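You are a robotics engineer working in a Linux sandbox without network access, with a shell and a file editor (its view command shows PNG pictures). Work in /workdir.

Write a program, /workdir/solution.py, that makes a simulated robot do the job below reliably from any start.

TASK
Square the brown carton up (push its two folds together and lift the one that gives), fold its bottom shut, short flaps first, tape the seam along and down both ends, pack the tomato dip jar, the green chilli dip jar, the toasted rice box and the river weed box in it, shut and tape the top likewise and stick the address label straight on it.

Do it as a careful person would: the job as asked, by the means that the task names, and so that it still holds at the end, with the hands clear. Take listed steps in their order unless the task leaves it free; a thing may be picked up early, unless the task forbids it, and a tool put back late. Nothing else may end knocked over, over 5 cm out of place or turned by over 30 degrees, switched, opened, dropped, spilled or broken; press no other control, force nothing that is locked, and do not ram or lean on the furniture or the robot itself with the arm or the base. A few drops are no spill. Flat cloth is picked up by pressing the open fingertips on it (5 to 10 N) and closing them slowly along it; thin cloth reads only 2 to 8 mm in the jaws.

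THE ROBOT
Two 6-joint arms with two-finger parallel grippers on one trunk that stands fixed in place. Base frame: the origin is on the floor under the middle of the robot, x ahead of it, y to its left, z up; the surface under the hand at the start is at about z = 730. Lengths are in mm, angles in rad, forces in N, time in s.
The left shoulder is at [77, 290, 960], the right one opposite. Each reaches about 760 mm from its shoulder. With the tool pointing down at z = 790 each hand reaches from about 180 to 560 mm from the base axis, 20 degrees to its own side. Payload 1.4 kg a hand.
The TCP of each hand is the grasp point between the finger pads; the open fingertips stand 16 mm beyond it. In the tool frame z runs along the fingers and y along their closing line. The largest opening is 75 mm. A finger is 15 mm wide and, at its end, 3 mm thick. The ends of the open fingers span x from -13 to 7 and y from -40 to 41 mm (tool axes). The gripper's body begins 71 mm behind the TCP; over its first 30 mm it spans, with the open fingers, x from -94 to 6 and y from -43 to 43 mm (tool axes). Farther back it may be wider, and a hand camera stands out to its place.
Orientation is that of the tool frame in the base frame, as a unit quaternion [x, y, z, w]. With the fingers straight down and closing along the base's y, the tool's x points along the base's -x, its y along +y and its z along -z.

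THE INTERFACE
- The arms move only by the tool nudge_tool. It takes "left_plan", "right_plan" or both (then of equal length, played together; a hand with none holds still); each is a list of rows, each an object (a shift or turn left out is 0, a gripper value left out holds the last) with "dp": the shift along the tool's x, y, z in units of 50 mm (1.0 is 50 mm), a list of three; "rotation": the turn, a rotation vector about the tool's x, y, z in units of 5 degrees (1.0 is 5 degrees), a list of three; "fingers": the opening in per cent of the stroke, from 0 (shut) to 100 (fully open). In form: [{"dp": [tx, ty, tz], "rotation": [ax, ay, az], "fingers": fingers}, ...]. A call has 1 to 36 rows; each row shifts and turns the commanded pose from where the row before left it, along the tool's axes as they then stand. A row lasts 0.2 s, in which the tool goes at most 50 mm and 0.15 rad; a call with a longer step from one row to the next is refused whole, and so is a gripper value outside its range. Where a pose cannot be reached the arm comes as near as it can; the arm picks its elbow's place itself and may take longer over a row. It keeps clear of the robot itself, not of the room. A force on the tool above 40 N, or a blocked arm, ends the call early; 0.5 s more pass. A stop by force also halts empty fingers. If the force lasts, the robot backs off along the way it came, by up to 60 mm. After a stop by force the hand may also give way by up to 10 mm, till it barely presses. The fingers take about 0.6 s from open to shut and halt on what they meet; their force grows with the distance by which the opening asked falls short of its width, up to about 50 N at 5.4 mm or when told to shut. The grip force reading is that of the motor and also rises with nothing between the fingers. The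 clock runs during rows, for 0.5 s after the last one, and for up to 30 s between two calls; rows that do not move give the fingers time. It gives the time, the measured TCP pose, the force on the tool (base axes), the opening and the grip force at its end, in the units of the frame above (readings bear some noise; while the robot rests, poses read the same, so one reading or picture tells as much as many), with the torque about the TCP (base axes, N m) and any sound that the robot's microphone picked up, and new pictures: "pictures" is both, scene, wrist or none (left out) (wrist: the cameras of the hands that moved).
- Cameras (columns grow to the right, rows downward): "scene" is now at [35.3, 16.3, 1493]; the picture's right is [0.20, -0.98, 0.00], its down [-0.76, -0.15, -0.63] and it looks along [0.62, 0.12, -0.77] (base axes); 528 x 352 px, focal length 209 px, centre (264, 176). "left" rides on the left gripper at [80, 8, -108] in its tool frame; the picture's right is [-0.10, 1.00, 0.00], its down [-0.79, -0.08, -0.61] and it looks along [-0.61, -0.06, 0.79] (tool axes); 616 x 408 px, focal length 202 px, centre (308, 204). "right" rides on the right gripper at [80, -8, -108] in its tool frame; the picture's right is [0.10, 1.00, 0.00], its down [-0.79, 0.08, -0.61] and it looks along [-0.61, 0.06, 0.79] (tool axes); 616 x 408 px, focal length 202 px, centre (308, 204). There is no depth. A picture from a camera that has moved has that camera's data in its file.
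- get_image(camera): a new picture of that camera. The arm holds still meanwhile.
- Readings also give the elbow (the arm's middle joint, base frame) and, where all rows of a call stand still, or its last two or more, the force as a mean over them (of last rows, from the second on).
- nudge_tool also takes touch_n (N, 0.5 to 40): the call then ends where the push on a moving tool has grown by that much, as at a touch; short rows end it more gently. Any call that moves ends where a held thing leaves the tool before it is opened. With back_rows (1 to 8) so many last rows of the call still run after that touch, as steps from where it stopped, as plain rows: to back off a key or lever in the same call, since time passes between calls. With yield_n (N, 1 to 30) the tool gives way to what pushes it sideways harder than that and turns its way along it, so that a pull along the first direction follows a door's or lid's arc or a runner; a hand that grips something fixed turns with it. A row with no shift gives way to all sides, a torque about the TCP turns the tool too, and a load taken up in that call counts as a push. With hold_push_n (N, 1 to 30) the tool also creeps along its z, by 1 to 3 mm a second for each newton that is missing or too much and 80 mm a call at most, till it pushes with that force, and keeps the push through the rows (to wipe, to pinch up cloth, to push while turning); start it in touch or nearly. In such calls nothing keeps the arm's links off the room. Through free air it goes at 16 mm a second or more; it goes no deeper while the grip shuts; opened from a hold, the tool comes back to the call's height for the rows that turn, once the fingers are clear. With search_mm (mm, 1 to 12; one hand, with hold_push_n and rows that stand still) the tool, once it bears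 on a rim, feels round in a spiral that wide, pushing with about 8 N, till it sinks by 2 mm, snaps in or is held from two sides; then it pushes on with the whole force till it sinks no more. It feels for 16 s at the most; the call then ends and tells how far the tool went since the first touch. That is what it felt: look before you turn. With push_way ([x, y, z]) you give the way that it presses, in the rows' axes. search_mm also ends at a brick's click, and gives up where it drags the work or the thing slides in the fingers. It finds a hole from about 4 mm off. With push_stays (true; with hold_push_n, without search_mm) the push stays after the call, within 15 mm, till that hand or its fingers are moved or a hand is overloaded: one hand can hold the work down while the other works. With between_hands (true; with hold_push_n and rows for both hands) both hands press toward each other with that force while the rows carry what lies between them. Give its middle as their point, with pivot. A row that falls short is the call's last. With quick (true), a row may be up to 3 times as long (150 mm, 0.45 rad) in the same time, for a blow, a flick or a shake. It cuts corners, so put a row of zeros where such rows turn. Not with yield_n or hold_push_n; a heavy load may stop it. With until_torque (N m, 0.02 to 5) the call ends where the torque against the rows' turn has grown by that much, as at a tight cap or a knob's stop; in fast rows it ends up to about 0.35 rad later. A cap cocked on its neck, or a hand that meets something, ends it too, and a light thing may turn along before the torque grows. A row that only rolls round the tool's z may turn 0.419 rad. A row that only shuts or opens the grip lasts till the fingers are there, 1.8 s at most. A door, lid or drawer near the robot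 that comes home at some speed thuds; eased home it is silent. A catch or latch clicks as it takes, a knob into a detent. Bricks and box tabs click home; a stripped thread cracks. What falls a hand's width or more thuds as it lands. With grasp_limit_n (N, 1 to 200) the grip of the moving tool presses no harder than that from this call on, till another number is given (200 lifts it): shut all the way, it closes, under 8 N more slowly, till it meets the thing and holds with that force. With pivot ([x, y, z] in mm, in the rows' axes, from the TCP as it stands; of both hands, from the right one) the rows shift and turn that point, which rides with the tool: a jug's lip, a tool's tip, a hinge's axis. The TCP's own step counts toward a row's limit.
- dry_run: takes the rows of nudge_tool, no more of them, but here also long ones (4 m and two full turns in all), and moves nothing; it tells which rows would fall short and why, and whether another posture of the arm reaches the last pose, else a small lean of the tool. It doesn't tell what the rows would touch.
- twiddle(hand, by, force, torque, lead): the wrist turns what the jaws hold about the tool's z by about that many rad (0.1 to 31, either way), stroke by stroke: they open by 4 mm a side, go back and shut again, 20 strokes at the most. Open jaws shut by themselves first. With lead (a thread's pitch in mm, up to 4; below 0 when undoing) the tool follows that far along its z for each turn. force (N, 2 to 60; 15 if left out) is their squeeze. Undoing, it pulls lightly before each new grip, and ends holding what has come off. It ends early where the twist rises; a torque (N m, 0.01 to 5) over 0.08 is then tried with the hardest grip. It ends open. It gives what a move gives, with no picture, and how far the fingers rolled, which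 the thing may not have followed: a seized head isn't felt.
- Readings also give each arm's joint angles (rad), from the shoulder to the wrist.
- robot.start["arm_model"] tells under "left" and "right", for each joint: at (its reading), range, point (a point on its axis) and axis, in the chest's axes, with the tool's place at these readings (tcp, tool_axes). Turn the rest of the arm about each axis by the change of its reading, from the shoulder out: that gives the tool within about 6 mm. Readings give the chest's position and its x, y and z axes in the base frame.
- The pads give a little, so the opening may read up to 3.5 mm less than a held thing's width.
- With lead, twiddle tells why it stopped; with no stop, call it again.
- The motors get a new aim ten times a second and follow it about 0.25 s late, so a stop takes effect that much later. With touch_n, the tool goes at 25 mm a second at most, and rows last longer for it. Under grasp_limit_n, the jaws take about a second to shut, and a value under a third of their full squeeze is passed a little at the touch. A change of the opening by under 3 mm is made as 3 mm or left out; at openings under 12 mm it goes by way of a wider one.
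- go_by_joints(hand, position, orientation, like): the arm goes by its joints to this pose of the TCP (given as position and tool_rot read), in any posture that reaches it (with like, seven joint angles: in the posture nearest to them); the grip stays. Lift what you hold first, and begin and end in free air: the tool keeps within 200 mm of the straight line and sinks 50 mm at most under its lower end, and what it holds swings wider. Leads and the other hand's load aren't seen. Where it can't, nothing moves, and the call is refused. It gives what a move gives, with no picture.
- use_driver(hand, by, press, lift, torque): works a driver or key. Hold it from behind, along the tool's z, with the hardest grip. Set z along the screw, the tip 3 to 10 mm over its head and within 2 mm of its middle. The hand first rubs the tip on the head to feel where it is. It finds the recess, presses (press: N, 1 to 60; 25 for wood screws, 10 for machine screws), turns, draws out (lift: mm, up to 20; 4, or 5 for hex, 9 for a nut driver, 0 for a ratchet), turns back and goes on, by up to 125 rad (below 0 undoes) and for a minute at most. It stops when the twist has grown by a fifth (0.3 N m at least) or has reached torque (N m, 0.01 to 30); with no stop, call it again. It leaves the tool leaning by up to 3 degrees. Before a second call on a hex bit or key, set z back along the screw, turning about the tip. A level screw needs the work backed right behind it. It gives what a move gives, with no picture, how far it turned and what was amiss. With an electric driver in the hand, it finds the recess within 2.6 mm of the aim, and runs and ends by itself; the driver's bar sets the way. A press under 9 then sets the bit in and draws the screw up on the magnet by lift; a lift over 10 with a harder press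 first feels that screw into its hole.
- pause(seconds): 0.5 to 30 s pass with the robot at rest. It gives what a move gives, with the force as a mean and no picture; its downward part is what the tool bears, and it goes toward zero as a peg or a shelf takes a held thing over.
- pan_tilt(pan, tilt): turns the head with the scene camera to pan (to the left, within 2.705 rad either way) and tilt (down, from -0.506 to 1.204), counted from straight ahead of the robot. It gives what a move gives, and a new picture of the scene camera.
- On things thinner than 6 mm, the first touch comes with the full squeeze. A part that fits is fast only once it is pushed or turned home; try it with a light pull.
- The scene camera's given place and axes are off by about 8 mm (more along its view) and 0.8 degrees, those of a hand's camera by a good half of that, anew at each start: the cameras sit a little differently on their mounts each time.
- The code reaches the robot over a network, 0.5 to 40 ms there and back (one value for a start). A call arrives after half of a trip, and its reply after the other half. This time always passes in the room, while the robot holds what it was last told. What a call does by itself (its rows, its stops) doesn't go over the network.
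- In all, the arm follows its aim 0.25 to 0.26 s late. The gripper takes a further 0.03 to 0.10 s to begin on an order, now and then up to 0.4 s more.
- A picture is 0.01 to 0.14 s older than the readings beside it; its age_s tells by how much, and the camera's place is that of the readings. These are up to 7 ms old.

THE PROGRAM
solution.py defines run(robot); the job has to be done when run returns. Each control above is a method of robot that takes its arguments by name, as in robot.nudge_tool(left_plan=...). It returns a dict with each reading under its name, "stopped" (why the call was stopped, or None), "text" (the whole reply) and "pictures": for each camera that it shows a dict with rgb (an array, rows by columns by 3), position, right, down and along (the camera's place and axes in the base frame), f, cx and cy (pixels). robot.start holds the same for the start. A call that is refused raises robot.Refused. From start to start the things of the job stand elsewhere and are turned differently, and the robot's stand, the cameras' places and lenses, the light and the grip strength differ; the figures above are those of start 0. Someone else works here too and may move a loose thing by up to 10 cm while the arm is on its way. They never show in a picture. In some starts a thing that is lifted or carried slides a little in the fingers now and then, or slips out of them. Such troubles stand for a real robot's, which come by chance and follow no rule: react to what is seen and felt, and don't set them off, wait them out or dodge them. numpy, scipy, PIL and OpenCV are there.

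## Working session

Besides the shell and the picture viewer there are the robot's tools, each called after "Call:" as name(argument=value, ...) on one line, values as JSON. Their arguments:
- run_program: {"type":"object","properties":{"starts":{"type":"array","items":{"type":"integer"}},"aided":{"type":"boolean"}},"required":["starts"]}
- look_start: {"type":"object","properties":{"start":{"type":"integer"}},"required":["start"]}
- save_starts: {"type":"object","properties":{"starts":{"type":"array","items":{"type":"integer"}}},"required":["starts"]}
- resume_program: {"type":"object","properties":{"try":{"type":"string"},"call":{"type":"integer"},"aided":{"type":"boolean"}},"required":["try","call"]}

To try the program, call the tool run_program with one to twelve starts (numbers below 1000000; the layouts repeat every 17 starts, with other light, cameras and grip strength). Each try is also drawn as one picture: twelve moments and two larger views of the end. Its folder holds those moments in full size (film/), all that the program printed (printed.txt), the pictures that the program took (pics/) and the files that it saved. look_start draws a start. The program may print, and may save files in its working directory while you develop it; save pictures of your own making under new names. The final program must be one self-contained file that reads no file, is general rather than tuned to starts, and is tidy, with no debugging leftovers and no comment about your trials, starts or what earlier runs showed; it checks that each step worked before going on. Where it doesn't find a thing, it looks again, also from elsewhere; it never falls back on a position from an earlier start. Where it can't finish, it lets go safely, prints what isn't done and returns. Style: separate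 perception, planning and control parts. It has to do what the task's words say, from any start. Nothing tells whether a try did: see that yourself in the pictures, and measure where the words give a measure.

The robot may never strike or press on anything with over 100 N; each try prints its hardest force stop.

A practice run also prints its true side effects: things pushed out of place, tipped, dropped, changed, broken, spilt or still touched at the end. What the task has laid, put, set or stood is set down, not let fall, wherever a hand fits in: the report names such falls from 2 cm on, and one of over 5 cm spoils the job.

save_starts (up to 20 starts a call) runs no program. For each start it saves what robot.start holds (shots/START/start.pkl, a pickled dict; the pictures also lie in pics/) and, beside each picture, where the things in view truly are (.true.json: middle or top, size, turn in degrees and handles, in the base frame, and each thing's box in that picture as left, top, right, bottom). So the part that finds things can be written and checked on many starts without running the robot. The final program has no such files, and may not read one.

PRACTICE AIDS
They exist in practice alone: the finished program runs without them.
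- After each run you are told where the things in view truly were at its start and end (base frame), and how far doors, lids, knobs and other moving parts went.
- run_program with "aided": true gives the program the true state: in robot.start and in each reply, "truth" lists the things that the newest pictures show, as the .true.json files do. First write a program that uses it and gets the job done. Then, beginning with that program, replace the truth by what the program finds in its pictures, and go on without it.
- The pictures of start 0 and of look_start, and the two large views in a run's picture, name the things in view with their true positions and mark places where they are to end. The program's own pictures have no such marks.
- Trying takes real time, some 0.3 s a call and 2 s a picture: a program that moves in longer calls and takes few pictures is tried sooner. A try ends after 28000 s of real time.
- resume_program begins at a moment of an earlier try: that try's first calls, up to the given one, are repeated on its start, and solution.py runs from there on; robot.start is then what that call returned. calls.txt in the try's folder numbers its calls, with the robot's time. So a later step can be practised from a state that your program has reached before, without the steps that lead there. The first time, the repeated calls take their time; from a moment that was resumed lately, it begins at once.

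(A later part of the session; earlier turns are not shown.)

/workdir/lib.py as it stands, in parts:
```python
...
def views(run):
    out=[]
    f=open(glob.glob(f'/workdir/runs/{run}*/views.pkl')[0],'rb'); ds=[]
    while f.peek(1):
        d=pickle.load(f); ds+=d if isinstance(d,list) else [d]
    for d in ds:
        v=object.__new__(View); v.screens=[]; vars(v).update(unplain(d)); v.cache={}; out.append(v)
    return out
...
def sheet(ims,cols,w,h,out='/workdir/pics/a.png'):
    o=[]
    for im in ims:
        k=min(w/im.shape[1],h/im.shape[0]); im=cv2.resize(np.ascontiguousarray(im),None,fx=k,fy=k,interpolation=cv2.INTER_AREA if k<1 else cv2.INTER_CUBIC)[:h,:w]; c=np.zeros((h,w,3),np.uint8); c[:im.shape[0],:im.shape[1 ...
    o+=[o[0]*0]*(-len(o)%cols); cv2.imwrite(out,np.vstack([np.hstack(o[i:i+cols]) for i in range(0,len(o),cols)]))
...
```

View /workdir/pics/a.png

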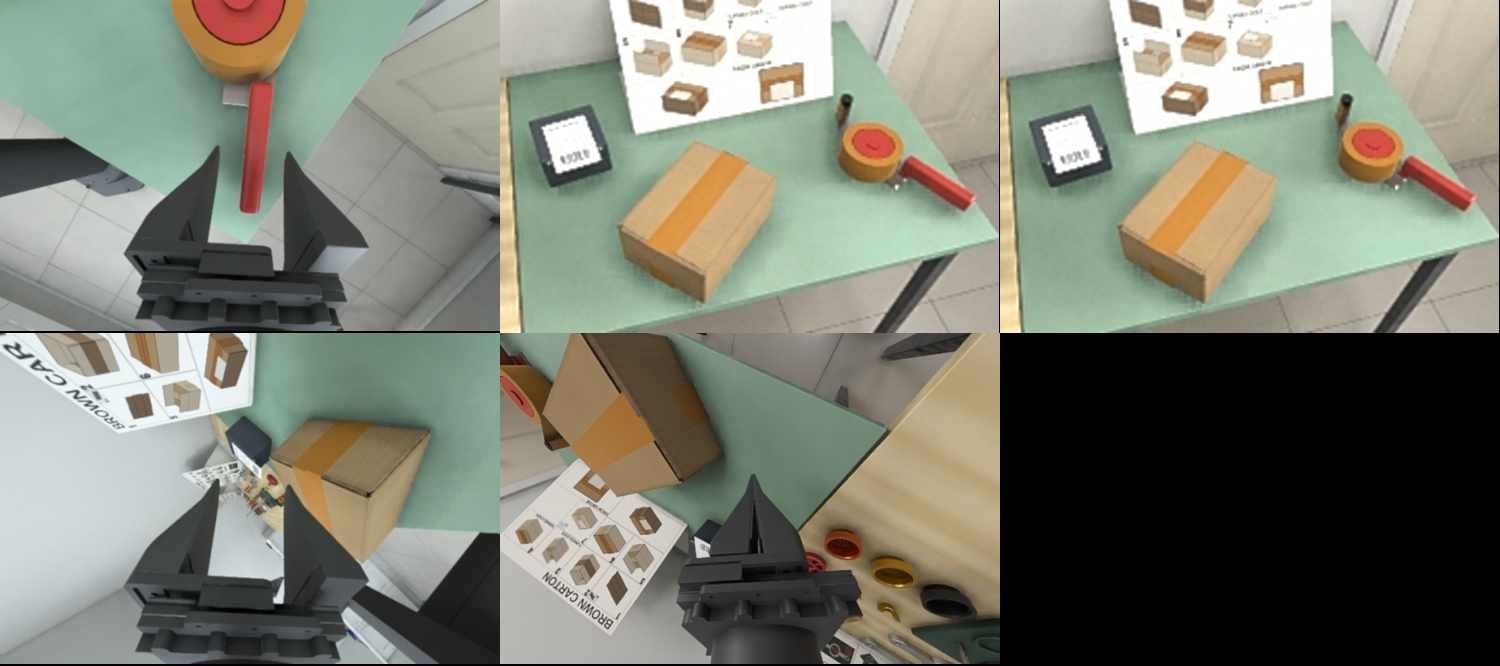

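```bash
cd /workdir && awk -F'[][]' '$2>=975 && $2<=1040' runs/119_start21/log.txt | sed -E 's/Y\[[^]]*\] //g; s/ +/ /g' | cut -c1-175; grep -E "plan stroke|check_grip" runs/119_start21/log.txt | cut -c1-170
```

```text
[975] plan check_grip 0.1s True
[976] L [453. -95. 837.] lag[-5. 7. -4.] p[ 0. 0. -10.] F[ 1. -2. 7.] w24.1 J0.11@3 R [ 640. -274. 966.] lag[ 1. -1. -9.] w21.7
[977] L [453. -95. 836.] lag[-5. 7. -4.] p[ 0. 0. -10.] F[ 1. -2. 8.] w24.1 J0.12@3 R [ 625. -257. 958.] lag[-1. -1. 0.] w21.7
[978] L [453. -94. 835.] lag[-6. 7. -3.] p[ 0. -0. -10.] F[-1. -1. 8.] w24.1 R [ 625. -257. 957.] lag[-0. -1. 1.] p[-0. 0. 0.] F[ 4. -1. -4.] w21.7
[979] L [453. -94. 835.] lag[-5. 7. -3.] p[ 0. -1. -10.] F[ 1. -1. 7.] w24.1 R [ 625. -257. 958.] lag[-1. -1. 0.] p[-1. 1. 0.] F[ 4. -2. -5.] w21.7
[980] L [453. -95. 836.] lag[-6. 7. -4.] p[ 1. -1. -10.] F[ 2. -2. 8.] w24.1 R [ 626. -257. 958.] lag[-1. -1. -0.] p[-1. 1. 0.] F[ 3. -1. -4.] w21.7
[981] L [453. -94. 836.] lag[-5. 7. -3.] p[ 1. -1. -10.] F[0. 0. 8.] w24.1 R [ 626. -257. 957.] lag[-1. -0. 1.] p[-1. 1. 0.] F[ 3. -3. -4.] w21.7
[982] L [452. -95. 835.] lag[-4. 7. -3.] p[ 1. -1. -10.] F[-1. -0. 9.] w24.1 R [ 626. -257. 958.] lag[-1. -0. -1.] p[-2. 2. 0.] F[ 6. -3. -4.] w21.7
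[983] L [452. -94. 835.] lag[-5. 6. -2.] p[ 1. -2. -10.] F[-2. 1. 8.] w24.1 R [ 626. -258. 959.] lag[-2. 0. -1.] p[-2. 2. 0.] F[ 6. -3. -3.] w21.7
[984] >> heard: rip
[984] L [452. -93. 835.] lag[-5. 5. -2.] p[ 2. -2. -10.] F[-1. -1. 6.] w24.1 R [ 626. -258. 959.] lag[-2. -0. -1.] p[-2. 3. 0.] F[ 5. -2. -4.] w21.7
[985] L [452. -94. 835.] lag[-4. 6. -2.] p[ 2. -2. -10.] F[-1. 1. 8.] w24.1 R [ 627. -258. 959.] lag[-2. 0. -1.] p[-3. 3. 0.] F[ 3. -3. -4.] w21.7 J0.12@4
[986] L [451. -94. 834.] lag[-3. 6. -2.] p[ 2. -2. -10.] F[-1. 2. 10.] w24.1 R [ 627. -258. 959.] lag[-2. 1. -2.] p[-3. 3. 0.] F[ 3. -3. -4.] w21.7 J0.13@4
[987] L [451. -93. 834.] lag[-4. 5. -2.] p[ 2. -3. -10.] F[-1. 2. 8.] w24.1 R [ 627. -258. 960.] lag[-2. 1. -2.] p[-3. 4. 0.] F[ 4. -5. -4.] w21.7 J0.14@4
[988] L [450. -94. 834.] lag[-3. 6. -1.] p[ 3. -3. -10.] F[-3. 3. 9.] w24.1 R [ 627. -258. 961.] lag[-3. 1. -3.] p[-4. 4. 0.] F[ 6. -5. -5.] w21.7 J0.15@4
[989] >> heard: rip, snap, rip
[989] L [451. -93. 834.] lag[-3. 5. -1.] p[ 3. -3. -10.] F[-3. 2. 8.] w24.1 R [ 628. -259. 976.] lag[-4. 1. 6.] p[-4. 4. 0.] F[ 4. -5. -4.] w22.0 J0.15@4
[990] >> heard: rip
[990] L [451. -93. 834.] lag[-3. 5. -1.] p[ 3. -3. -10.] F[-3. 2. 8.] w24.1 R [ 628. -259. 1003.] lag[-3. 1. 1.] p[-4. 4. 1.] F[ 7. -5. -4.] w22.0 J0.15@4
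[991] L [452. -92. 833.] lag[-4. 4. -1.] p[ 2. -2. -10.] F[-3. 2. 8.] w24.1 R [ 627. -258. 1003.] lag[-2. 1. 1.] p[-3. 3. 0.] F[-1. -3. -6.] w22.0 J0.13@4
[992] L [452. -94. 835.] lag[-4. 6. -3.] p[ 2. -2. -10.] F[-1. 0. 8.] w24.1 R [ 626. -257. 1005.] lag[-1. -0. -0.] p[-2. 2. 0.] F[-2. -2. -7.] w22.0
[993] L [451. -96. 835.] lag[-3. 8. -2.] p[ 1. -1. -10.] F[-2. 1. 9.] w24.1 R [ 625. -256. 1006.] lag[-0. -1. -1.] p[-1. 2. 0.] F[ 1. -2. -4.] w22.0
[994] L [453. -95. 835.] lag[-5. 7. -3.] p[ 1. -1. -10.] F[ 2. -0. 8.] w24.1 R [ 625. -256. 1006.] lag[-1. -2. -1.] p[-1. 1. 0.] F[ 1. -0. -2.] w21.7
[995] L [454. -95. 836.] lag[-6. 7. -3.] p[ 0. 0. -10.] F[ 2. -3. 7.] w24.1 J0.12@3 R [ 625. -257. 1007.] lag[ 0. -1. -2.] w21.7
[996] L [453. -95. 836.] lag[-5. 7. -3.] p[ 0. 0. -10.] F[ 0. -0. 8.] w24.1 J0.12@3 R [ 625. -256. 1047.] lag[ 1. -4. -6.] w21.7
[997] L [453. -95. 836.] lag[-5. 7. -3.] p[ 0. 0. -10.] F[ 1. -1. 7.] w24.1 J0.12@3 R [ 606. -235. 1041.] lag[-1. -1. 0.] w21.7
[998] >> heard: rip
[998] L [453. -95. 836.] lag[-5. 7. -3.] p[ 0. 0. -10.] F[ 1. -2. 8.] w24.1 J0.12@3 R [ 607. -235. 1031.] lag[-1. -1. -0.] w21.7
[999] L [453. -95. 836.] lag[-6. 7. -3.] p[ 0. -0. -10.] F[ 1. -2. 8.] w24.1 J0.12@3 R [ 608. -235. 1032.] lag[-2. -1. -1.] p[-0. 0. -2.] F[ 2. -1. 0.] w21.7
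[1000] L [453. -95. 836.] lag[-6. 7. -4.] p[ 0. -0. -10.] F[ 1. -0. 7.] w24.1 J0.12@3 R [ 607. -235. 1032.] lag[-2. -1. -1.] p[-0. 0. -5.] F[-1. -0. 0.] w21.7
[1001] L [453. -95. 836.] lag[-6. 7. -3.] p[ 0. -0. -10.] F[-0. -2. 7.] w24.1 J0.12@3 R [ 607. -235. 1032.] lag[-1. -1. -2.] p[-0. 0. -8.] F[ 1. -1. 4.] w21.7
[1002] >> heard: rip
[1002] L [453. -95. 836.] lag[-6. 7. -3.] p[ 0. -0. -10.] F[ 2. -2. 8.] w24.1 J0.12@3 R [ 580. -205. 1038.] lag[-5. 3. -3.] p[-0. 0. -8.] F[ 2. -1. 5.] w21.7
[1003] >> heard: rip, rip
[1003] L [453. -95. 836.] lag[-6. 7. -3.] p[ 0. -0. -10.] F[ 1. -2. 7.] w24.1 J0.12@3 R [ 542. -163. 1040.] lag[-3. 0. -3.] p[-1. 1. -8.] F[ 2. -1. 5.] w21.7
[1004] L [453. -94. 834.] lag[-4. 4. -1.] p[ 0. -0. -7.] F[-0. -0. 5.] w24.1
[1005] L [452. -93. 833.] lag[-1. 1. 1.] p[ 0. -0. -5.] F[-0. 1. 4.] w24.1
[1006] L [450. -92. 833.] lag[ 2. -1. 2.] p[ 0. -0. -2.] F[ 3. -2. 3.] w24.1
[1007] L [453. -93. 834.] lag[ 1. -2. 2.] w24.1
[1008] L [454. -94. 864.] lag[-1. -1. 1.] w24.1
[1009] L [238. 432. 986.] lag[-3. -0. -1.] w24.1
[1011] >> heard: rip, rip
[1011] R [ 474. -88. 1042.] lag[-3. 1. -4.] p[-0. 0. -8.] F[1. 0. 4.] w21.7
[1012] >> heard: rip, rip
[1012] R [ 404. -14. 1022.] lag[ 1. 2. -5.] p[-0. 0. -8.] F[ 1. -1. 4.] w21.7
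[1013] >> heard: rip
[1013] R [ 368. 23. 1002.] lag[ 1. 4. -5.] p[-0. 0. -8.] F[1. 0. 4.] w21.7
[1014] >> heard: rip
[1014] R [344. 49. 982.] lag[ 1. 5. -4.] p[-0. 1. -8.] F[-0. -2. 4.] w21.7
[1015] R [343. 51. 982.] lag[ 1. 4. -4.] p[-0. 0. -5.] F[-1. -2. 0.] w21.7
[1016] R [343. 52. 982.] lag[ 1. 4. -5.] p[-0. 0. -2.] F[-1. -1. -1.] w21.7
[1017] R [343. 52. 981.] lag[ 0. 4. -4.] w21.7
[1018] R [322. 74. 982.] lag[ 1. 4. -5.] w21.7
[1019] R [322. 77. 953.] lag[ 1. 2. -7.] w21.7
[1019] plan steadying 0.3s Touch([ 50. -50. 0.] z[-12. -88. -45.] x[-99. 13. 1.])
[1020] L [481. -65. 859.] lag[ 0. 0. -2.] w0.0
[1021] L [482. -65. 857.] lag[-0. 0. -1.] w0.0
[1022] L [480. -65. 829.] lag[1. 0. 3.] p[-0. -0. -2.] F[0. 0. 1.] w0.0
[1023] L [481. -65. 829.] lag[1. 0. 3.] p[ 0. 0. -2.] F[-0. -0. 3.] w0.0 R [324. 75. 952.] lag[ 1. 2. -5.] w21.7
[1024] L [481. -65. 829.] lag[ 1. -0. 3.] p[-1. 0. -3.] F[-2. -0. 5.] w0.0 R [325. 73. 952.] lag[ 1. 4. -6.] p[ 1. -0. -0.] F[ 1. -1. -3.] w21.7
[1025] L [480. -66. 830.] lag[1. 1. 2.] p[-1. 1. -4.] F[-1. 0. 5.] w0.0 R [326. 73. 953.] lag[-1. 4. -7.] p[ 2. -1. -0.] F[-0. 0. -2.] w21.7
[1026] L [478. -65. 831.] lag[3. 1. 1.] p[-2. 1. -6.] F[-2. -1. 6.] w0.0 R [326. 73. 952.] lag[-1. 4. -6.] p[ 3. -1. -0.] F[-1. 1. -4.] w21.7
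[1027] L [476. -65. 831.] lag[6. 0. 0.] p[-3. 1. -7.] F[ 1. -1. 8.] w0.0 R [326. 73. 953.] lag[-1. 3. -6.] p[ 4. -2. -0.] F[-2. -0. -4.] w21.7
[1028] L [474. -66. 832.] lag[ 7. 1. -0.] p[-3. 1. -8.] F[-1. -1. 8.] w0.0 R [326. 74. 953.] lag[-1. 3. -6.] p[ 5. -2. -1.] F[-2. 2. -5.] w21.7
[1029] L [473. -66. 833.] lag[ 8. 1. -1.] p[ -4. 2. -10.] F[ 3. -1. 10.] w0.0 J0.12@4 R [327. 74. 953.] lag[-2. 2. -7.] p[ 6. -2. -1.] F[-3. 3. -3.] w21.7
[1030] L [474. -66. 833.] lag[ 8. 1. -1.] p[ -4. 2. -10.] F[ 3. -2. 11.] w0.0 J0.12@4 R [328. 74. 933.] lag[-2. 1. -9.] p[ 6. -2. -1.] F[-3. 3. -4.] w21.7
[1031] L [474. -66. 833.] lag[ 8. 1. -1.] p[ -4. 2. -10.] F[ 4. -2. 11.] w0.0 J0.12@4 R [329. 74. 907.] lag[-2. 1. -6.] p[ 6. -2. -2.] F[-2. 2. -3.] w21.7
[1032] L [473. -65. 832.] lag[ 8. 0. -1.] p[-3. 1. -8.] F[ 0. -1. 8.] w0.0 J0.11@4 R [350. 49. 929.] lag[-2. 2. -1.] p[ 4. -2. -2.] F[-1. 2. -5.] w21.7
[1033] >> heard: snap
[1033] L [473. -65. 832.] lag[ 8. 0. -0.] p[-3. 1. -8.] F[ 0. -1. 8.] w0.0 J0.11@4 R [372. 30. 957.] lag[-3. -1. -9.] p[ 4. -2. -2.] F[-2. 3. -4.] w21.7
[1034] L [473. -65. 831.] lag[ 9. -0. 1.] p[-2. 1. -6.] F[-1. 1. 7.] w0.0 R [373. 28. 957.] lag[-3. -1. -9.] p[ 3. -1. -1.] F[ 0. 4. -3.] w21.7
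[1035] L [473. -63. 830.] lag[ 9. -2. 2.] p[-1. 0. -4.] F[-3. -0. 5.] w0.0 R [373. 28. 956.] lag[-1. -2. -8.] p[ 1. -1. -1.] F[-1. 2. -4.] w21.7
[1036] L [476. -65. 829.] lag[ 6. -0. 2.] p[ 0. 0. -2.] F[-4. 1. 2.] w0.0 R [372. 26. 954.] lag[ 1. -3. -6.] w21.7
[1037] L [477. -64. 832.] lag[-1. -0. -3.] w0.0
[1038] L [475. -63. 850.] lag[ 1. -1. 9.] w0.0
[1039] L [239. 432. 984.] lag[-4. -0. 1.] w0.0
[460] plan stroke 0.1s Stroke(Hold(right <[-62. -16.  27.] x[94. -0. 34.] z[ 34.  -0. -94.]> 55) 66.0)
[517] plan check_grip 0.1s True
[676] plan check_grip 0.1s True
[711] plan check_grip 0.0s True
[753] plan check_grip 0.1s True
[802] plan check_grip 0.1s True
[936] plan stroke 0.0s Stroke(Hold(right <[-62. -16.  27.] x[90. -0. 44.] z[ 44.  -0. -90.]> 55) 58.0)
[975] plan check_grip 0.1s True
[1067] plan stroke 0.0s Stroke(Hold(right <[-62. -16.  27.] x[90. -0. 44.] z[ 44.  -0. -90.]> 55) 58.0)
[1100] plan check_grip 0.1s True
[1187] plan stroke 0.0s Stroke(Hold(right <[-62. -16.  27.] x[90. -0. 44.] z[ 44.  -0. -90.]> 55) 58.0)
[1221] plan check_grip 0.1s True
```

```bash
cd /workdir && sed -n '/^class Gun/,/^class [A-Z]/p' src/10_geometry.py; sed -n '/^class Gripped/,/^class [A-Z]/p' src/*.py | head -30; grep -n "heard" runs/119_start{20,29,31}/log.txt | sed -E 's/runs.119_start//; s/log.txt:[0-9]+://; s/ +>> heard://' | tr '\n' ' '
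```

```text
class Gun(Thing):
    """The tape gun. Its frame is under its middle as it lies, x toward its head."""
    ROLLER, ROLLER_RADIUS = vec(141, -50, 29), 12.0
    GIRTH, WEIGHT, BALANCE = 22.0, 4.3, vec(30, -5, 25)
    ROLL, HANDLE = vec(38, 10, 29), vec(-86.5, -17, 29)

    def __init__(self):
        shape = [Solid(Pose(self.ROLL), (105, 105, 56), True), Solid(Pose(self.HANDLE), (134, 22, 36)),
                 Solid(Pose(self.ROLLER), (24, 24, 56), True), Solid(Pose((118, -26, 29), rz(-55)), (50, 20, 56)),
                 Solid(Pose((0, -3, 3)), (70, 50, 6))]
        marks = [Solid(Pose(self.ROLL + (0, 0, 25)), (73, 73, 1), True), Solid(Pose(self.HANDLE), (127.5, 17.5, 29.5))]
        super().__init__("tape gun", shape, ["red"], marks, turns=range(0, 360, 8))


class Carton(Thing):
class Gripped(Thing):
    """A thing in a hand. It shifts and turns along the tool's axes."""

    def __init__(self, thing, grip, tool):
        super().__init__(thing.name, thing.shape, thing.paints, thing.marks)
        self.pose, self.tool = tool * grip.inverse(), tool

    def changed(self, change):
        return self.at(self.tool * twisted(Pose(), change) * self.tool.inverse() * self.pose)


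class Jar(Thing):
20/[539] rip 20/[540] rip 20/[550] rip 20/[552] rip 20/[553] rip, rip 20/[560] rip 20/[561] rip, rip 20/[562] rip 20/[563] rip 20/[577] rip 20/[579] rip 20/[581] snap 20/[1045] rip 20/[1049] snap, rip 20/[1050] rip 20/[1060] rip 20/[1062] rip 20/[1063] rip, rip 20/[1071] rip 20/[1072] rip, rip 20/[1073] rip, rip 20/[1074] rip 20/[1091] rip 20/[1092] rip 20/[1093] snap, rip 20/[1096] snap 29/[430] rip 29/[431] rip 29/[441] rip 29/[443] rip 29/[444] rip 29/[451] rip, rip 29/[452] rip, rip 29/[453] rip 29/[454] rip 29/[468] rip 29/[477] snap 29/[571] rip 29/[572] rip 29/[582] rip 29/[584] rip 29/[585] rip, rip 29/[592] rip, rip 29/[593] rip, rip 29/[594] rip 29/[595] rip 29/[610] rip 29/[614] snap 29/[1187] rip 29/[1191] rip, snap, rip 29/[1192] rip 29/[1202] rip 29/[1204] rip 29/[1205] rip, rip 29/[1213] rip, rip 29/[1214] rip, rip 29/[1215] rip 29/[1216] rip 29/[1231] rip 29/[1232] rip 29/[1233] snap, rip 29/[1236] snap 31/[482] rip 31/[483] rip 31/[492] rip 31/[495] rip 31/[496] rip, rip 31/[503] rip 31/[504] rip, rip 31/[505] rip 31/[506] rip 31/[521] rip 31/[522] rip 31/[525] snap 31/[949] rip 31/[953] snap, rip 31/[954] rip 31/[965] rip 31/[967] rip 31/[968] rip 31/[976] rip 31/[977] rip, rip 31/[978] rip, rip 31/[980] rip 31/[994] rip 31/[996] rip, snap, rip 31/[999] snap 
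```

```bash
cd /workdir && grep -h "plan stroke\|plan steadying" runs/119_start{20,29,31}/log.txt | cut -c1-130; for s in "20 1083 1097" "31 986 999"; do set -- $s; echo "--- $1"; awk -F'[][]' -v a=$2 -v b=$3 '$2>=a && $2<=b' runs/119_start$1/log.txt | sed -E 's/Y\[[^]]*\] //g; s/ +/ /g' | cut -c1-175; done
```

```text
[471] plan stroke 0.1s Stroke(Hold(right <[-62. -16.  27.] x[94. -0. 34.] z[ 34.  -0. -94.]> 55) 74.0)
[568] plan steadying 0.4s Touch([ 50. -50.   0.] z[-16. -88. -45.] x[-99.  17.   1.])
[999] plan stroke 0.1s Stroke(Hold(right <[-62. -16.  27.] x[90. -0. 44.] z[ 44.  -0. -90.]> 55) 58.0)
[1079] plan steadying 0.4s Touch([ 50. -50.   0.] z[-13. -88. -45.] x[-99.  14.   1.])
[359] plan stroke 0.1s Stroke(Hold(right <[-62. -16.  27.] x[97. -0. 24.] z[ 24.  -0. -97.]> 55) 82.0)
[459] plan steadying 0.5s Touch([ 50. -50.   0.] z[-11. -93. -35.] x[-98.  17. -13.])
[519] plan stroke 0.0s Stroke(Hold(right <[-62. -16.  27.] x[94. -0. 34.] z[ 34.  -0. -94.]> 55) 74.0)
[600] plan steadying 0.4s Touch([ 50. -50.   0.] z[-12. -88. -45.] x[-99.  13.   1.])
[1019] plan stroke 0.1s Stroke(Hold(right <[-62. -16.  27.] x[90. -0. 44.] z[ 44.  -0. -90.]> 55) 66.0)
[1096] plan steadying 0.4s Touch([ 50. -50.   0.] z[-11. -88. -45.] x[-99.  12.   1.])
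[1140] plan stroke 0.1s Stroke(Hold(right <[-62. -16.  27.] x[90. -0. 44.] z[ 44.  -0. -90.]> 55) 66.0)
[1221] plan steadying 0.5s Touch([ 50. -50.   0.] z[-11. -88. -45.] x[-99.  12.   1.])
[410] plan stroke 0.0s Stroke(Hold(right <[-62. -16.  27.] x[94. -0. 34.] z[ 34.  -0. -94.]> 55) 66.0)
[511] plan steadying 0.3s Touch([ 50. -50.   0.] z[-12. -88. -45.] x[-99.  13.   1.])
[901] plan stroke 0.0s Stroke(Hold(right <[-62. -16.  27.] x[90. -0. 44.] z[ 44.  -0. -90.]> 55) 66.0)
[984] plan steadying 0.2s Touch([ 50. -50.   0.] z[-12. -88. -45.] x[-99.  13.   1.])
--- 20
[1083] L [479. -68. 855.] lag[-1. -0. 1.] w0.0
[1084] L [478. -68. 829.] lag[0. 0. 2.] p[-0. -0. -2.] F[-1. -0. 2.] w0.0
[1085] L [478. -68. 829.] lag[ 0. -0. 2.] p[ 0. 0. -2.] F[-1. 0. 2.] w0.0 R [331. 81. 957.] lag[ -2. 1. -10.] w21.8
[1086] L [478. -69. 830.] lag[0. 0. 1.] p[-1. 0. -3.] F[2. 1. 4.] w0.0 R [330. 80. 954.] lag[-1. 2. -7.] p[ 1. -0. -0.] F[-2. 2. -4.] w21.8
[1087] L [480. -69. 832.] lag[-1. 1. -0.] p[-1. 1. -4.] F[ 3. -0. 4.] w0.0 R [331. 80. 955.] lag[-2. 1. -8.] p[ 2. -1. -0.] F[-1. 2. -4.] w21.8
[1088] L [479. -69. 832.] lag[-1. 1. -0.] p[-2. 1. -6.] F[ 4. -1. 6.] w0.0 R [331. 81. 955.] lag[-2. 1. -7.] p[ 3. -1. -0.] F[-2. 2. -3.] w21.8
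[1089] L [479. -69. 833.] lag[-1. 1. -1.] p[-3. 1. -7.] F[ 5. -1. 8.] w0.0 R [331. 81. 954.] lag[-2. 0. -6.] p[ 4. -2. -1.] F[-2. 1. -4.] w21.8
[1090] L [480. -69. 833.] lag[-1. 1. -1.] p[-3. 2. -8.] F[ 2. -1. 8.] w0.0 R [332. 82. 954.] lag[-3. -0. -7.] p[ 4. -2. -1.] F[-3. 2. -4.] w21.8
[1091] >> heard: rip
[1091] L [480. -70. 834.] lag[-1. 1. -3.] p[ -4. 2. -10.] F[ 5. -2. 10.] w0.0 J0.12@4 R [332. 83. 955.] lag[-3. -1. -8.] p[ 5. -3. -1.] F[-3. 3. -4.] w21.8
[1092] >> heard: rip
[1092] L [480. -70. 835.] lag[-2. 1. -3.] p[ -4. 2. -10.] F[ 4. -2. 10.] w0.0 J0.12@4 R [334. 83. 934.] lag[-4. -2. -9.] p[ 5. -3. -1.] F[-3. 2. -3.] w21.8
[1093] >> heard: snap, rip
[1093] L [480. -70. 835.] lag[-2. 1. -3.] p[ -4. 2. -10.] F[ 5. -2. 10.] w0.0 J0.12@4 R [334. 82. 910.] lag[-4. -2. -8.] p[ 5. -3. -2.] F[-3. 3. -3.] w21.8
[1094] L [480. -70. 833.] lag[-1. 1. -2.] p[-3. 2. -9.] F[ 5. -1. 10.] w0.0 J0.11@4 R [345. 70. 917.] lag[-4. -2. -2.] p[ 5. -2. -2.] F[-1. 4. -5.] w21.8
[1095] L [478. -69. 832.] lag[ 0. 0. -1.] p[-3. 1. -8.] F[ 2. -1. 8.] w0.0 R [354. 56. 930.] lag[-4. -1. -1.] p[ 4. -2. -2.] F[-1. 5. -4.] w21.8
[1096] >> heard: snap
[1096] L [478. -69. 832.] lag[ 0. 0. -1.] p[-3. 1. -8.] F[ 2. -1. 9.] w0.0 R [373. 34. 956.] lag[-3. -3. -7.] p[ 4. -2. -2.] F[-2. 3. -4.] w21.8
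[1097] L [478. -68. 832.] lag[ 1. -0. -0.] p[-2. 1. -6.] F[ 2. -1. 6.] w0.0 R [374. 32. 958.] lag[-4. -1. -9.] p[ 3. -1. -1.] F[-2. 2. -4.] w21.8
--- 31
[986] L [485. -74. 857.] lag[-1. 0. 0.] w0.0
[987] L [485. -73. 830.] lag[-1. -0. 3.] p[-0. -0. -2.] F[-2. 0. 3.] w0.0
[988] L [485. -74. 830.] lag[-0. 0. 2.] p[ 0. 0. -2.] F[-0. -0. 2.] w0.0 R [309. 73. 931.] lag[ 1. -2. -6.] w21.8
[989] L [485. -74. 831.] lag[-0. 0. 1.] p[-1. 0. -3.] F[-1. 1. 4.] w0.0 R [309. 73. 931.] lag[ 1. -2. -6.] p[ 1. -0. -0.] F[-1. 2. -5.] w21.8
[990] L [484. -75. 831.] lag[0. 2. 1.] p[-1. 1. -4.] F[ 2. -1. 6.] w0.0 R [310. 74. 930.] lag[ 0. -3. -5.] p[ 2. -1. -0.] F[-2. 2. -4.] w21.8
[991] L [484. -76. 832.] lag[ 1. 2. -0.] p[-2. 1. -6.] F[ 1. -0. 6.] w0.0 R [311. 74. 930.] lag[-1. -3. -5.] p[ 3. -1. -0.] F[-2. 3. -4.] w21.8
[992] L [483. -76. 833.] lag[ 1. 2. -1.] p[-3. 1. -7.] F[ 3. -1. 8.] w0.0 R [311. 75. 930.] lag[-1. -4. -5.] p[ 4. -1. -0.] F[-2. 1. -5.] w21.8
[993] L [481. -76. 834.] lag[ 3. 2. -2.] p[-3. 1. -8.] F[-0. 1. 10.] w0.0 R [311. 76. 930.] lag[-1. -4. -5.] p[ 5. -2. -0.] F[-2. 1. -4.] w21.8
[994] >> heard: rip
[994] L [482. -76. 836.] lag[ 3. 2. -4.] p[ -4. 2. -10.] F[ 2. -1. 11.] w0.0 J0.12@4 R [311. 76. 930.] lag[-1. -5. -5.] p[ 6. -2. -1.] F[-3. 3. -3.] w21.8
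[995] L [481. -76. 836.] lag[ 3. 2. -4.] p[ -4. 2. -10.] F[ 1. -1. 11.] w0.0 J0.12@4 R [317. 73. 917.] lag[-1. -7. -5.] p[ 6. -2. -1.] F[-3. 3. -3.] w21.8
[996] >> heard: rip, snap, rip
[996] L [481. -75. 836.] lag[ 3. 2. -4.] p[ -4. 2. -10.] F[ 3. -1. 10.] w0.0 J0.12@4 R [324. 66. 906.] lag[-2. -7. -7.] p[ 6. -2. -1.] F[-4. 4. -3.] w21.8
[997] L [480. -75. 835.] lag[ 4. 2. -2.] p[-3. 1. -9.] F[-1. -0. 9.] w0.0 J0.12@4 R [336. 55. 920.] lag[-2. -7. -7.] p[ 5. -2. -1.] F[-2. 3. -5.] w21.8
[998] L [480. -75. 834.] lag[ 5. 1. -2.] p[-3. 1. -8.] F[-2. 0. 9.] w0.0 J0.11@4 R [348. 41. 934.] lag[-3. -6. -6.] p[ 4. -2. -1.] F[-1. 3. -5.] w21.8
[999] >> heard: snap
[999] L [480. -75. 834.] lag[ 4. 2. -2.] p[-3. 1. -8.] F[ 2. -1. 9.] w0.0 J0.11@4 R [369. 20. 955.] lag[-2. -7. -7.] p[ 4. -2. -2.] F[-3. 4. -4.] w21.8
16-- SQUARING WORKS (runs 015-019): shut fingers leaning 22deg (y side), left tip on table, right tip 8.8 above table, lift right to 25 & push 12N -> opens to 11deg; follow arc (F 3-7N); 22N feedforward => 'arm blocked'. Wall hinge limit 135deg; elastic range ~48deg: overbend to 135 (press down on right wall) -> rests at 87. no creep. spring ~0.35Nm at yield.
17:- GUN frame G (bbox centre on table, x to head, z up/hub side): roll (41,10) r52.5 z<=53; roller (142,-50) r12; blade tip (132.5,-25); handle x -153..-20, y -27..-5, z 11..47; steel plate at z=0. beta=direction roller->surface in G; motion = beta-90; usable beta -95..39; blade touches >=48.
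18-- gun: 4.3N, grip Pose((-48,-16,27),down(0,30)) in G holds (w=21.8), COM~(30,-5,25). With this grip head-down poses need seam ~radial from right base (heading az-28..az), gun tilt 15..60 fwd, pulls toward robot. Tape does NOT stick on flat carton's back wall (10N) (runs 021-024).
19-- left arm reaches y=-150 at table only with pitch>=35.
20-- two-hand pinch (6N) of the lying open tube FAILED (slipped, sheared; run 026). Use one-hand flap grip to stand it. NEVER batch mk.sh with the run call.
--
34-- on RIGID contact blocked already at gap ~87mm (16N for L at work pose); keep <=80mm
35:- tape = 1-D cells along seam; snaps if roller strays (70mm); cut works (tilt 38->28 on left wall); NO tail sticks on unheld carton -> L must press on top for left tail. Roller has high lateral friction: no lateral integrator.
36-- COMMAND DRIFT: stops (and maybe limits) offset real command vs my record by 2-4deg -> Rig.anchor (go_by_joints, absolute, 0.7s) fixes; then free-air error +-3mm. joint friction only 0.25deg.
37-- tape cells stick only with roller force >~3.5N (use 5-6); loose span vanishes at cut. After anchor roller tracks +-3mm (run 054 path good; top is 3.5 lower than model). Holder must FEED FORWARD the roller's push. For left tail L can reach top only from far side with X heading ~-50..-55.
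38-- run 057: mu_table~0.5, fingertip >=0.57 (dragging by pressing works; twisting with one hand doesn't). Single stroke plan: heading ~-52 at (480,-160), gun grip (-95,-16,27),down(180,-25); L presses ~7N at (u55,v-60) from far side.
--
```

```bash
cd /workdir && f(){ awk -F'[][]' -v a=$2 -v b=$3 '$2>=a && $2<=b' runs/119_start$1/log.txt | sed -E 's/Y\[[^]]*\] //g; s/ +/ /g' | cut -c1-${4:-200}; }; grep "find" runs/119_start29/log.txt | awk -F'[][]' '$2>=350 && $2<=420' | sed -E 's/Y\[[^]]*\] //g; s/ +/ /g' | cut -c1-200| grep carton; f 29 466 486 330; echo; f 29 1040 1133 170 | grep -E "find|plan|>>|!!|L \[.*p\[" | sed -n '1,22p;60,80p'
```

```text
[359] find ['right'] carton [ 470. -153. 854.] yaw -57 sh 90 Fb=48 Ft=3 Rb=96 Rt=-7 Bb=48 Lb=84 | moved [-14. -11. -1.] | TRUE carton [ 473. -151. 854.] yaw -57 sh 90 Fb=48 Rb=87 Bb=47 Lb=87
[397] find ['left'] carton [ 470. -151. 853.] yaw -57 sh 90 Fb=49 Ft=3 Rb=96 Rt=-5 Bb=47 Lb=78 | moved [-0. 2. -1.] | TRUE carton [ 473. -151. 854.] yaw -57 sh 90 Fb=48 Rb=87 Bb=47 Lb=87
[466] L [488. -84. 904.] lag[2. 1. 2.] p[-2. 1. -7.] F[ 0. -1. 5.] w0.0 R [321. 125. 956.] lag[-4. -1. -5.] p[ 3. -2. -0.] F[-1. 2. -4.] w21.8
[467] L [487. -85. 905.] lag[4. 1. 1.] p[-3. 2. -8.] F[ 3. -0. 8.] w0.0 R [322. 125. 955.] lag[-5. -1. -5.] p[ 4. -3. -0.] F[-2. 5. -5.] w21.8
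[468] >> heard: rip
[468] L [486. -84. 907.] lag[ 5. 1. -1.] p[ -4. 2. -10.] F[ 3. -2. 10.] w0.0 R [322. 126. 955.] lag[-5. -2. -5.] p[ 5. -3. -0.] F[-2. 3. -4.] w21.8
[469] L [486. -84. 907.] lag[ 5. 1. -1.] p[ -4. 2. -10.] F[ 3. -2. 10.] w0.0 R [325. 124. 943.] lag[-5. -4. -3.] p[ 5. -3. -1.] F[-1. 5. -5.] w21.8
[470] L [486. -84. 907.] lag[ 5. 1. -1.] p[ -4. 2. -10.] F[ 3. -1. 9.] w0.0 R [328. 119. 931.] lag[-5. -4. -2.] p[ 5. -3. -1.] F[-2. 3. -4.] w21.8
[471] >> right hand out of reach, approached as far as the arm can: row 8 (row 8: the arm would meet the other arm; short by 5.0 mm and 0.017 rad)
[471] L [483. -82. 898.] lag[0. 0. 0.] w0.0 R [350. 86. 979.] lag[0. 0. 0.] w21.8
[471] !! tape1 Trouble('a move ended early: out of reach') tape:3101 lead_gun:3139 roll:3159 bear:2467 bear:2297 move:2202 play:3421 play:2266
[472] >> right hand out of reach, approached as far as the arm can: row 1 (row 1: the arm would meet the other arm; short by 23.0 mm and 0.052 rad)
[472] L [483. -82. 898.] lag[0. 0. 0.] w0.0 R [350. 86. 978.] lag[0. 0. 0.] w21.8
[473] R [ 279. 55. 1007.] lag[ -5. 8. -16.] w21.8
[474] L [481. -49. 941.] lag[ 7. 4. 51.] w0.0
[475] L [ 218. 414. 1015.] lag[ 17. 18. -30.] w0.0 J0.19@4
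[477] >> right hand out of reach, approached as far as the arm can: row 21 (row 21: the arm is stretched; short by 20.0 mm and 0.035 rad)
[477] >> heard: snap
[477] R [ 608. -336. 1422.] lag[0. 0. 0.] w21.8
[478] R [ 590. -335. 1453.] lag[ 18. -1. -31.] w21.8 J0.19@2
[479] L [235. 431. 986.] lag[-0. 1. -1.] w0.0
[480] >> right hand out of reach, approached as far as the arm can: row 4 (row 4: the arm is stretched; short by 22.0 mm and 0.052 rad)
[480] R [ 659. -392. 1349.] lag[0. 0. 0.] w21.8
[482] Traceback (most recent call last):
[482] !! tape1 KeyError('tape gun') tape:3090 keep_in_place:2916 bring_to_place:2907 clear_work_place:2680 work_room:1453 __getitem__:1083
[483] L [235. 431. 986.] lag[-0. 0. 0.] w0.0 R [ 641. -389. 1386.] lag[ 19. -4. -37.] w21.8 J0.25@2
[484] R [ 628. -386. 1416.] lag[ 31. -6. -67.] w21.8 J0.20@2
[485] L [235. 431. 986.] lag[-0. 0. 0.] w0.0
[486] L [235. 432. 986.] lag[-0. 0. -1.] w0.0

[1040] L [462. -87. 862.] lag[-6. 5. -9.] p[ 0. -0. -0.] F[ 0. -1. 1.] w69.0
[1041] L [462. -88. 860.] lag[ -6. 6. -12.] p[-0. -0. -1.] F[-2. 2. 4.] w56.9
[1042] L [463. -87. 858.] lag[ -7. 6. -12.] p[-0. 0. -3.] F[ 2. -1. 2.] w54.0
[1043] L [464. -87. 854.] lag[ -8. 6. -10.] p[-0. 0. -4.] F[ 1. -2. 5.] w50.1
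[1044] L [462. -88. 848.] lag[-6. 7. -9.] p[-1. 0. -5.] F[ 1. -0. 6.] w43.8
[1045] L [462. -88. 844.] lag[ -6. 6. -10.] p[-1. 1. -6.] F[ 1. -1. 7.] w35.8
[1046] L [461. -87. 836.] lag[-5. 6. -6.] p[-2. 1. -7.] F[ 2. -0. 7.] w30.6
[1047] L [462. -87. 835.] lag[-6. 6. -4.] p[ 0. 0. -10.] F[ 0. -0. 12.] w24.8
[1053] plan check_grip 0.1s False
[1054] L [461. -87. 836.] lag[-6. 6. -4.] p[ 0. 0. -10.] F[ 1. -1. 10.] w24.7 R [ 638. -282. 961.] lag[-1. -0. -3.] w21.8
[1055] L [461. -87. 836.] lag[-6. 6. -4.] p[ 0. 0. -10.] F[ 2. -1. 11.] w24.7 R [ 622. -264. 959.] lag[-0. 1. -1.] w21.8
[1056] L [461. -86. 835.] lag[-6. 5. -4.] p[ 0. -0. -10.] F[-1. -0. 10.] w24.7 R [ 622. -263. 959.] lag[ 0. -0. -1.] p[-0. 0. 0.] F[-2. -1. -4.] w21.8
[1057] L [461. -87. 835.] lag[-5. 5. -4.] p[ 0. -1. -10.] F[-2. 2. 10.] w24.7 R [ 622. -263. 959.] lag[-0. -0. -1.] p[-1. 1. 0.] F[-2. 0. -5.] w21.8
[1058] L [460. -87. 835.] lag[-4. 5. -3.] p[ 1. -1. -10.] F[-1. 1. 11.] w24.7 R [ 624. -263. 961.] lag[-2. -0. -3.] p[-1. 1. 0.] F[ 1. -1. -3.] w21.8
[1059] L [460. -87. 835.] lag[-4. 6. -4.] p[ 1. -1. -10.] F[-2. 3. 10.] w24.7 R [ 624. -263. 960.] lag[-2. -0. -2.] p[-1. 2. 0.] F[ 2. -0. -5.] w21.8
[1060] L [460. -86. 834.] lag[-4. 5. -3.] p[ 1. -2. -10.] F[-2. 2. 11.] w24.7 R [ 624. -263. 961.] lag[-2. 0. -3.] p[-2. 2. 0.] F[ 0. -2. -5.] w21.8
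[1061] L [460. -86. 834.] lag[-4. 4. -3.] p[ 1. -2. -10.] F[-2. 2. 9.] w24.7 R [ 624. -264. 961.] lag[-3. 1. -4.] p[-2. 3. 0.] F[ 3. -3. -3.] w21.8
[1062] L [460. -86. 834.] lag[-4. 4. -3.] p[ 2. -2. -10.] F[-2. 2. 12.] w24.7 R [ 625. -264. 961.] lag[-3. 1. -4.] p[-2. 3. 0.] F[ 6. -4. -3.] w21.8 J0.11@4
[1063] L [459. -86. 834.] lag[-3. 4. -3.] p[ 2. -2. -10.] F[-2. 2. 11.] w24.7 R [ 625. -264. 961.] lag[-3. 1. -3.] p[-3. 3. 0.] F[ 1. -3. -4.] w21.8 J0.12@4
[1064] L [457. -86. 833.] lag[-2. 5. -2.] p[ 2. -3. -10.] F[-5. 4. 10.] w24.7 R [ 625. -264. 962.] lag[-3. 1. -5.] p[-3. 4. 0.] F[ 4. -5. -4.] w21.8 J0.14@4
[1065] L [458. -86. 834.] lag[-2. 4. -3.] p[ 2. -3. -10.] F[-1. 2. 11.] w24.7 R [ 625. -265. 962.] lag[-3. 2. -5.] p[-3. 4. 0.] F[ 3. -4. -5.] w21.8 J0.15@4
[1066] L [458. -86. 833.] lag[-2. 4. -2.] p[ 2. -3. -10.] F[-2. 2. 12.] w24.7 R [ 627. -265. 977.] lag[-5. 2. 5.] p[-3. 4. 0.] F[ 4. -4. -6.] w21.8 J0.15@4
```

```bash
cd /workdir && f(){ awk -F'[][]' -v a=$2 -v b=$3 '$2>=a && $2<=b' runs/119_start$1/log.txt | sed -E 's/Y\[[^]]*\] //g; s/ +/ /g' | cut -c1-${4:-200}; }; f 29 1019 1036 170; f 29 1074 1133 150 | grep -E "R \[.*p\[.*-[78]\.\]|find|>>|!!" | head; cat > /tmp/s.py <<'E'
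from lib import *
V=views('119_start29')
S=[v for v in V if 1050<=v.n<=1054 or 1172<=v.n<=1180]
print([(v.n,v.name) for v in S])
def crop(v):
    im=v.rgb[...,::-1]
    return im[60:240,190:460] if v.name=='scene' else im
sheet([crop(v) for v in S][-4:],2,616,408)
E
python - < /tmp/s.py
```

```text
[1019] find ['right'] carton [ 496. -135. 780.] yaw -52 sh 90 Fb=90 Ft=49 Rb=90 Rt=78 Bb=90 Bt=48 Lb=90 Lt=76 | moved [ 1. -0. 0.] | TRUE carton [ 498. -134. 780.] yaw -5
[1019] == fold2
[1019] plan stroke 0.1s Stroke(Hold(right <[-62. -16. 27.] x[90. -0. 44.] z[ 44. -0. -90.]> 55) 66.0)
[1020] R [ 497. -571. 809.] lag[-2. -1. -4.] w54.6
[1022] find ['right'] tape g [ 551. -503. 730.] yaw 40 | moved [0. 1. 0.] | TRUE [([556.0, -501.0, 759.0], 40.0, 0)]
[1023] R [ 495. -571. 805.] lag[0. 0. 0.] w54.6
[1024] R [ 513. -556. 766.] lag[-0. -1. -5.] w54.6
[1025] R [ 513. -557. 759.] lag[-0. 0. 1.] w54.6
[1026] R [ 519. -551. 742.] lag[0. 0. 0.] w54.6
[1027] R [ 519. -552. 742.] lag[0. 1. 0.] w21.8
[1028] R [ 516. -549. 759.] lag[ 3. -3. 14.] w21.8
[1029] R [ 648. -303. 971.] lag[ 0. -0. 4.] w21.8
[1030] plan shutting 0.0s Touch([70. 0. 0.] z[ 33. -42. -85.] x[-52. 67. -53.])
[1031] L [453. -83. 911.] lag[ 4. -2. -3.] w74.8
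[1033] find ['left'] carton [ 496. -132. 778.] yaw -51 sh 90 Fb=90 Ft=48 Rb=90 Rt=75 Bb=90 Bt=46 Lb=90 Lt=76 | moved [-0. 4. -2.] | TRUE carton [ 498. -134. 780.] yaw -52
[1034] L [454. -83. 909.] lag[ 2. 2. -3.] w74.8
[1035] L [455. -82. 908.] lag[ 1. 1. -2.] w74.8
[1036] L [456. -82. 906.] lag[ 0. -0. 1.] w74.8
[1078] L [462. -87. 836.] lag[-6. 5. -5.] p[ 0. -0. -10.] F[2. 0. 9.] w24.6 J0.11@3 R [ 606. -241. 1033.] lag[-2. -0. -3.] p[-0. 0. -8.] F[-2. 0. 2.] 
[1079] L [462. -87. 836.] lag[-6. 5. -5.] p[ 0. -0. -10.] F[ 0. -0. 9.] w24.6 J0.11@3 R [ 585. -212. 1040.] lag[-9. 7. -5.] p[-0. 0. -8.] F[ 1. -1. 3.
[1080] L [462. -87. 836.] lag[-6. 5. -5.] p[ 0. -0. -10.] F[ 0. 0. 10.] w24.6 J0.11@3 R [ 547. -165. 1042.] lag[-4. 2. -4.] p[-0. 1. -8.] F[ 1. -0. 4.
[1088] R [ 481. -83. 1043.] lag[-2. -0. -5.] p[-0. 0. -8.] F[2. 0. 3.] w21.8
[1089] R [ 417. -8. 1020.] lag[-1. 4. -2.] p[-0. 0. -8.] F[-0. -2. 3.] w21.8
[1090] R [382. 35. 999.] lag[ 1. 3. -2.] p[-0. 0. -8.] F[-0. -2. 3.] w21.8
[1091] R [359. 64. 980.] lag[ 1. 3. -1.] p[-0. 1. -8.] F[-1. -3. 3.] w21.8
[1131] find ['right'] tape g [ 560. -510. 730.] yaw 42 | moved [ 9. -6. 0.] | TRUE [([566.0, -507.0, 759.0], 42.0, 0)]
[1133] !! tape2 Trouble('the top did not stay shut') tape:3103 check_tape:3110
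[(1052, 'right'), (1053, 'scene'), (1177, 'right'), (1178, 'scene')]
```

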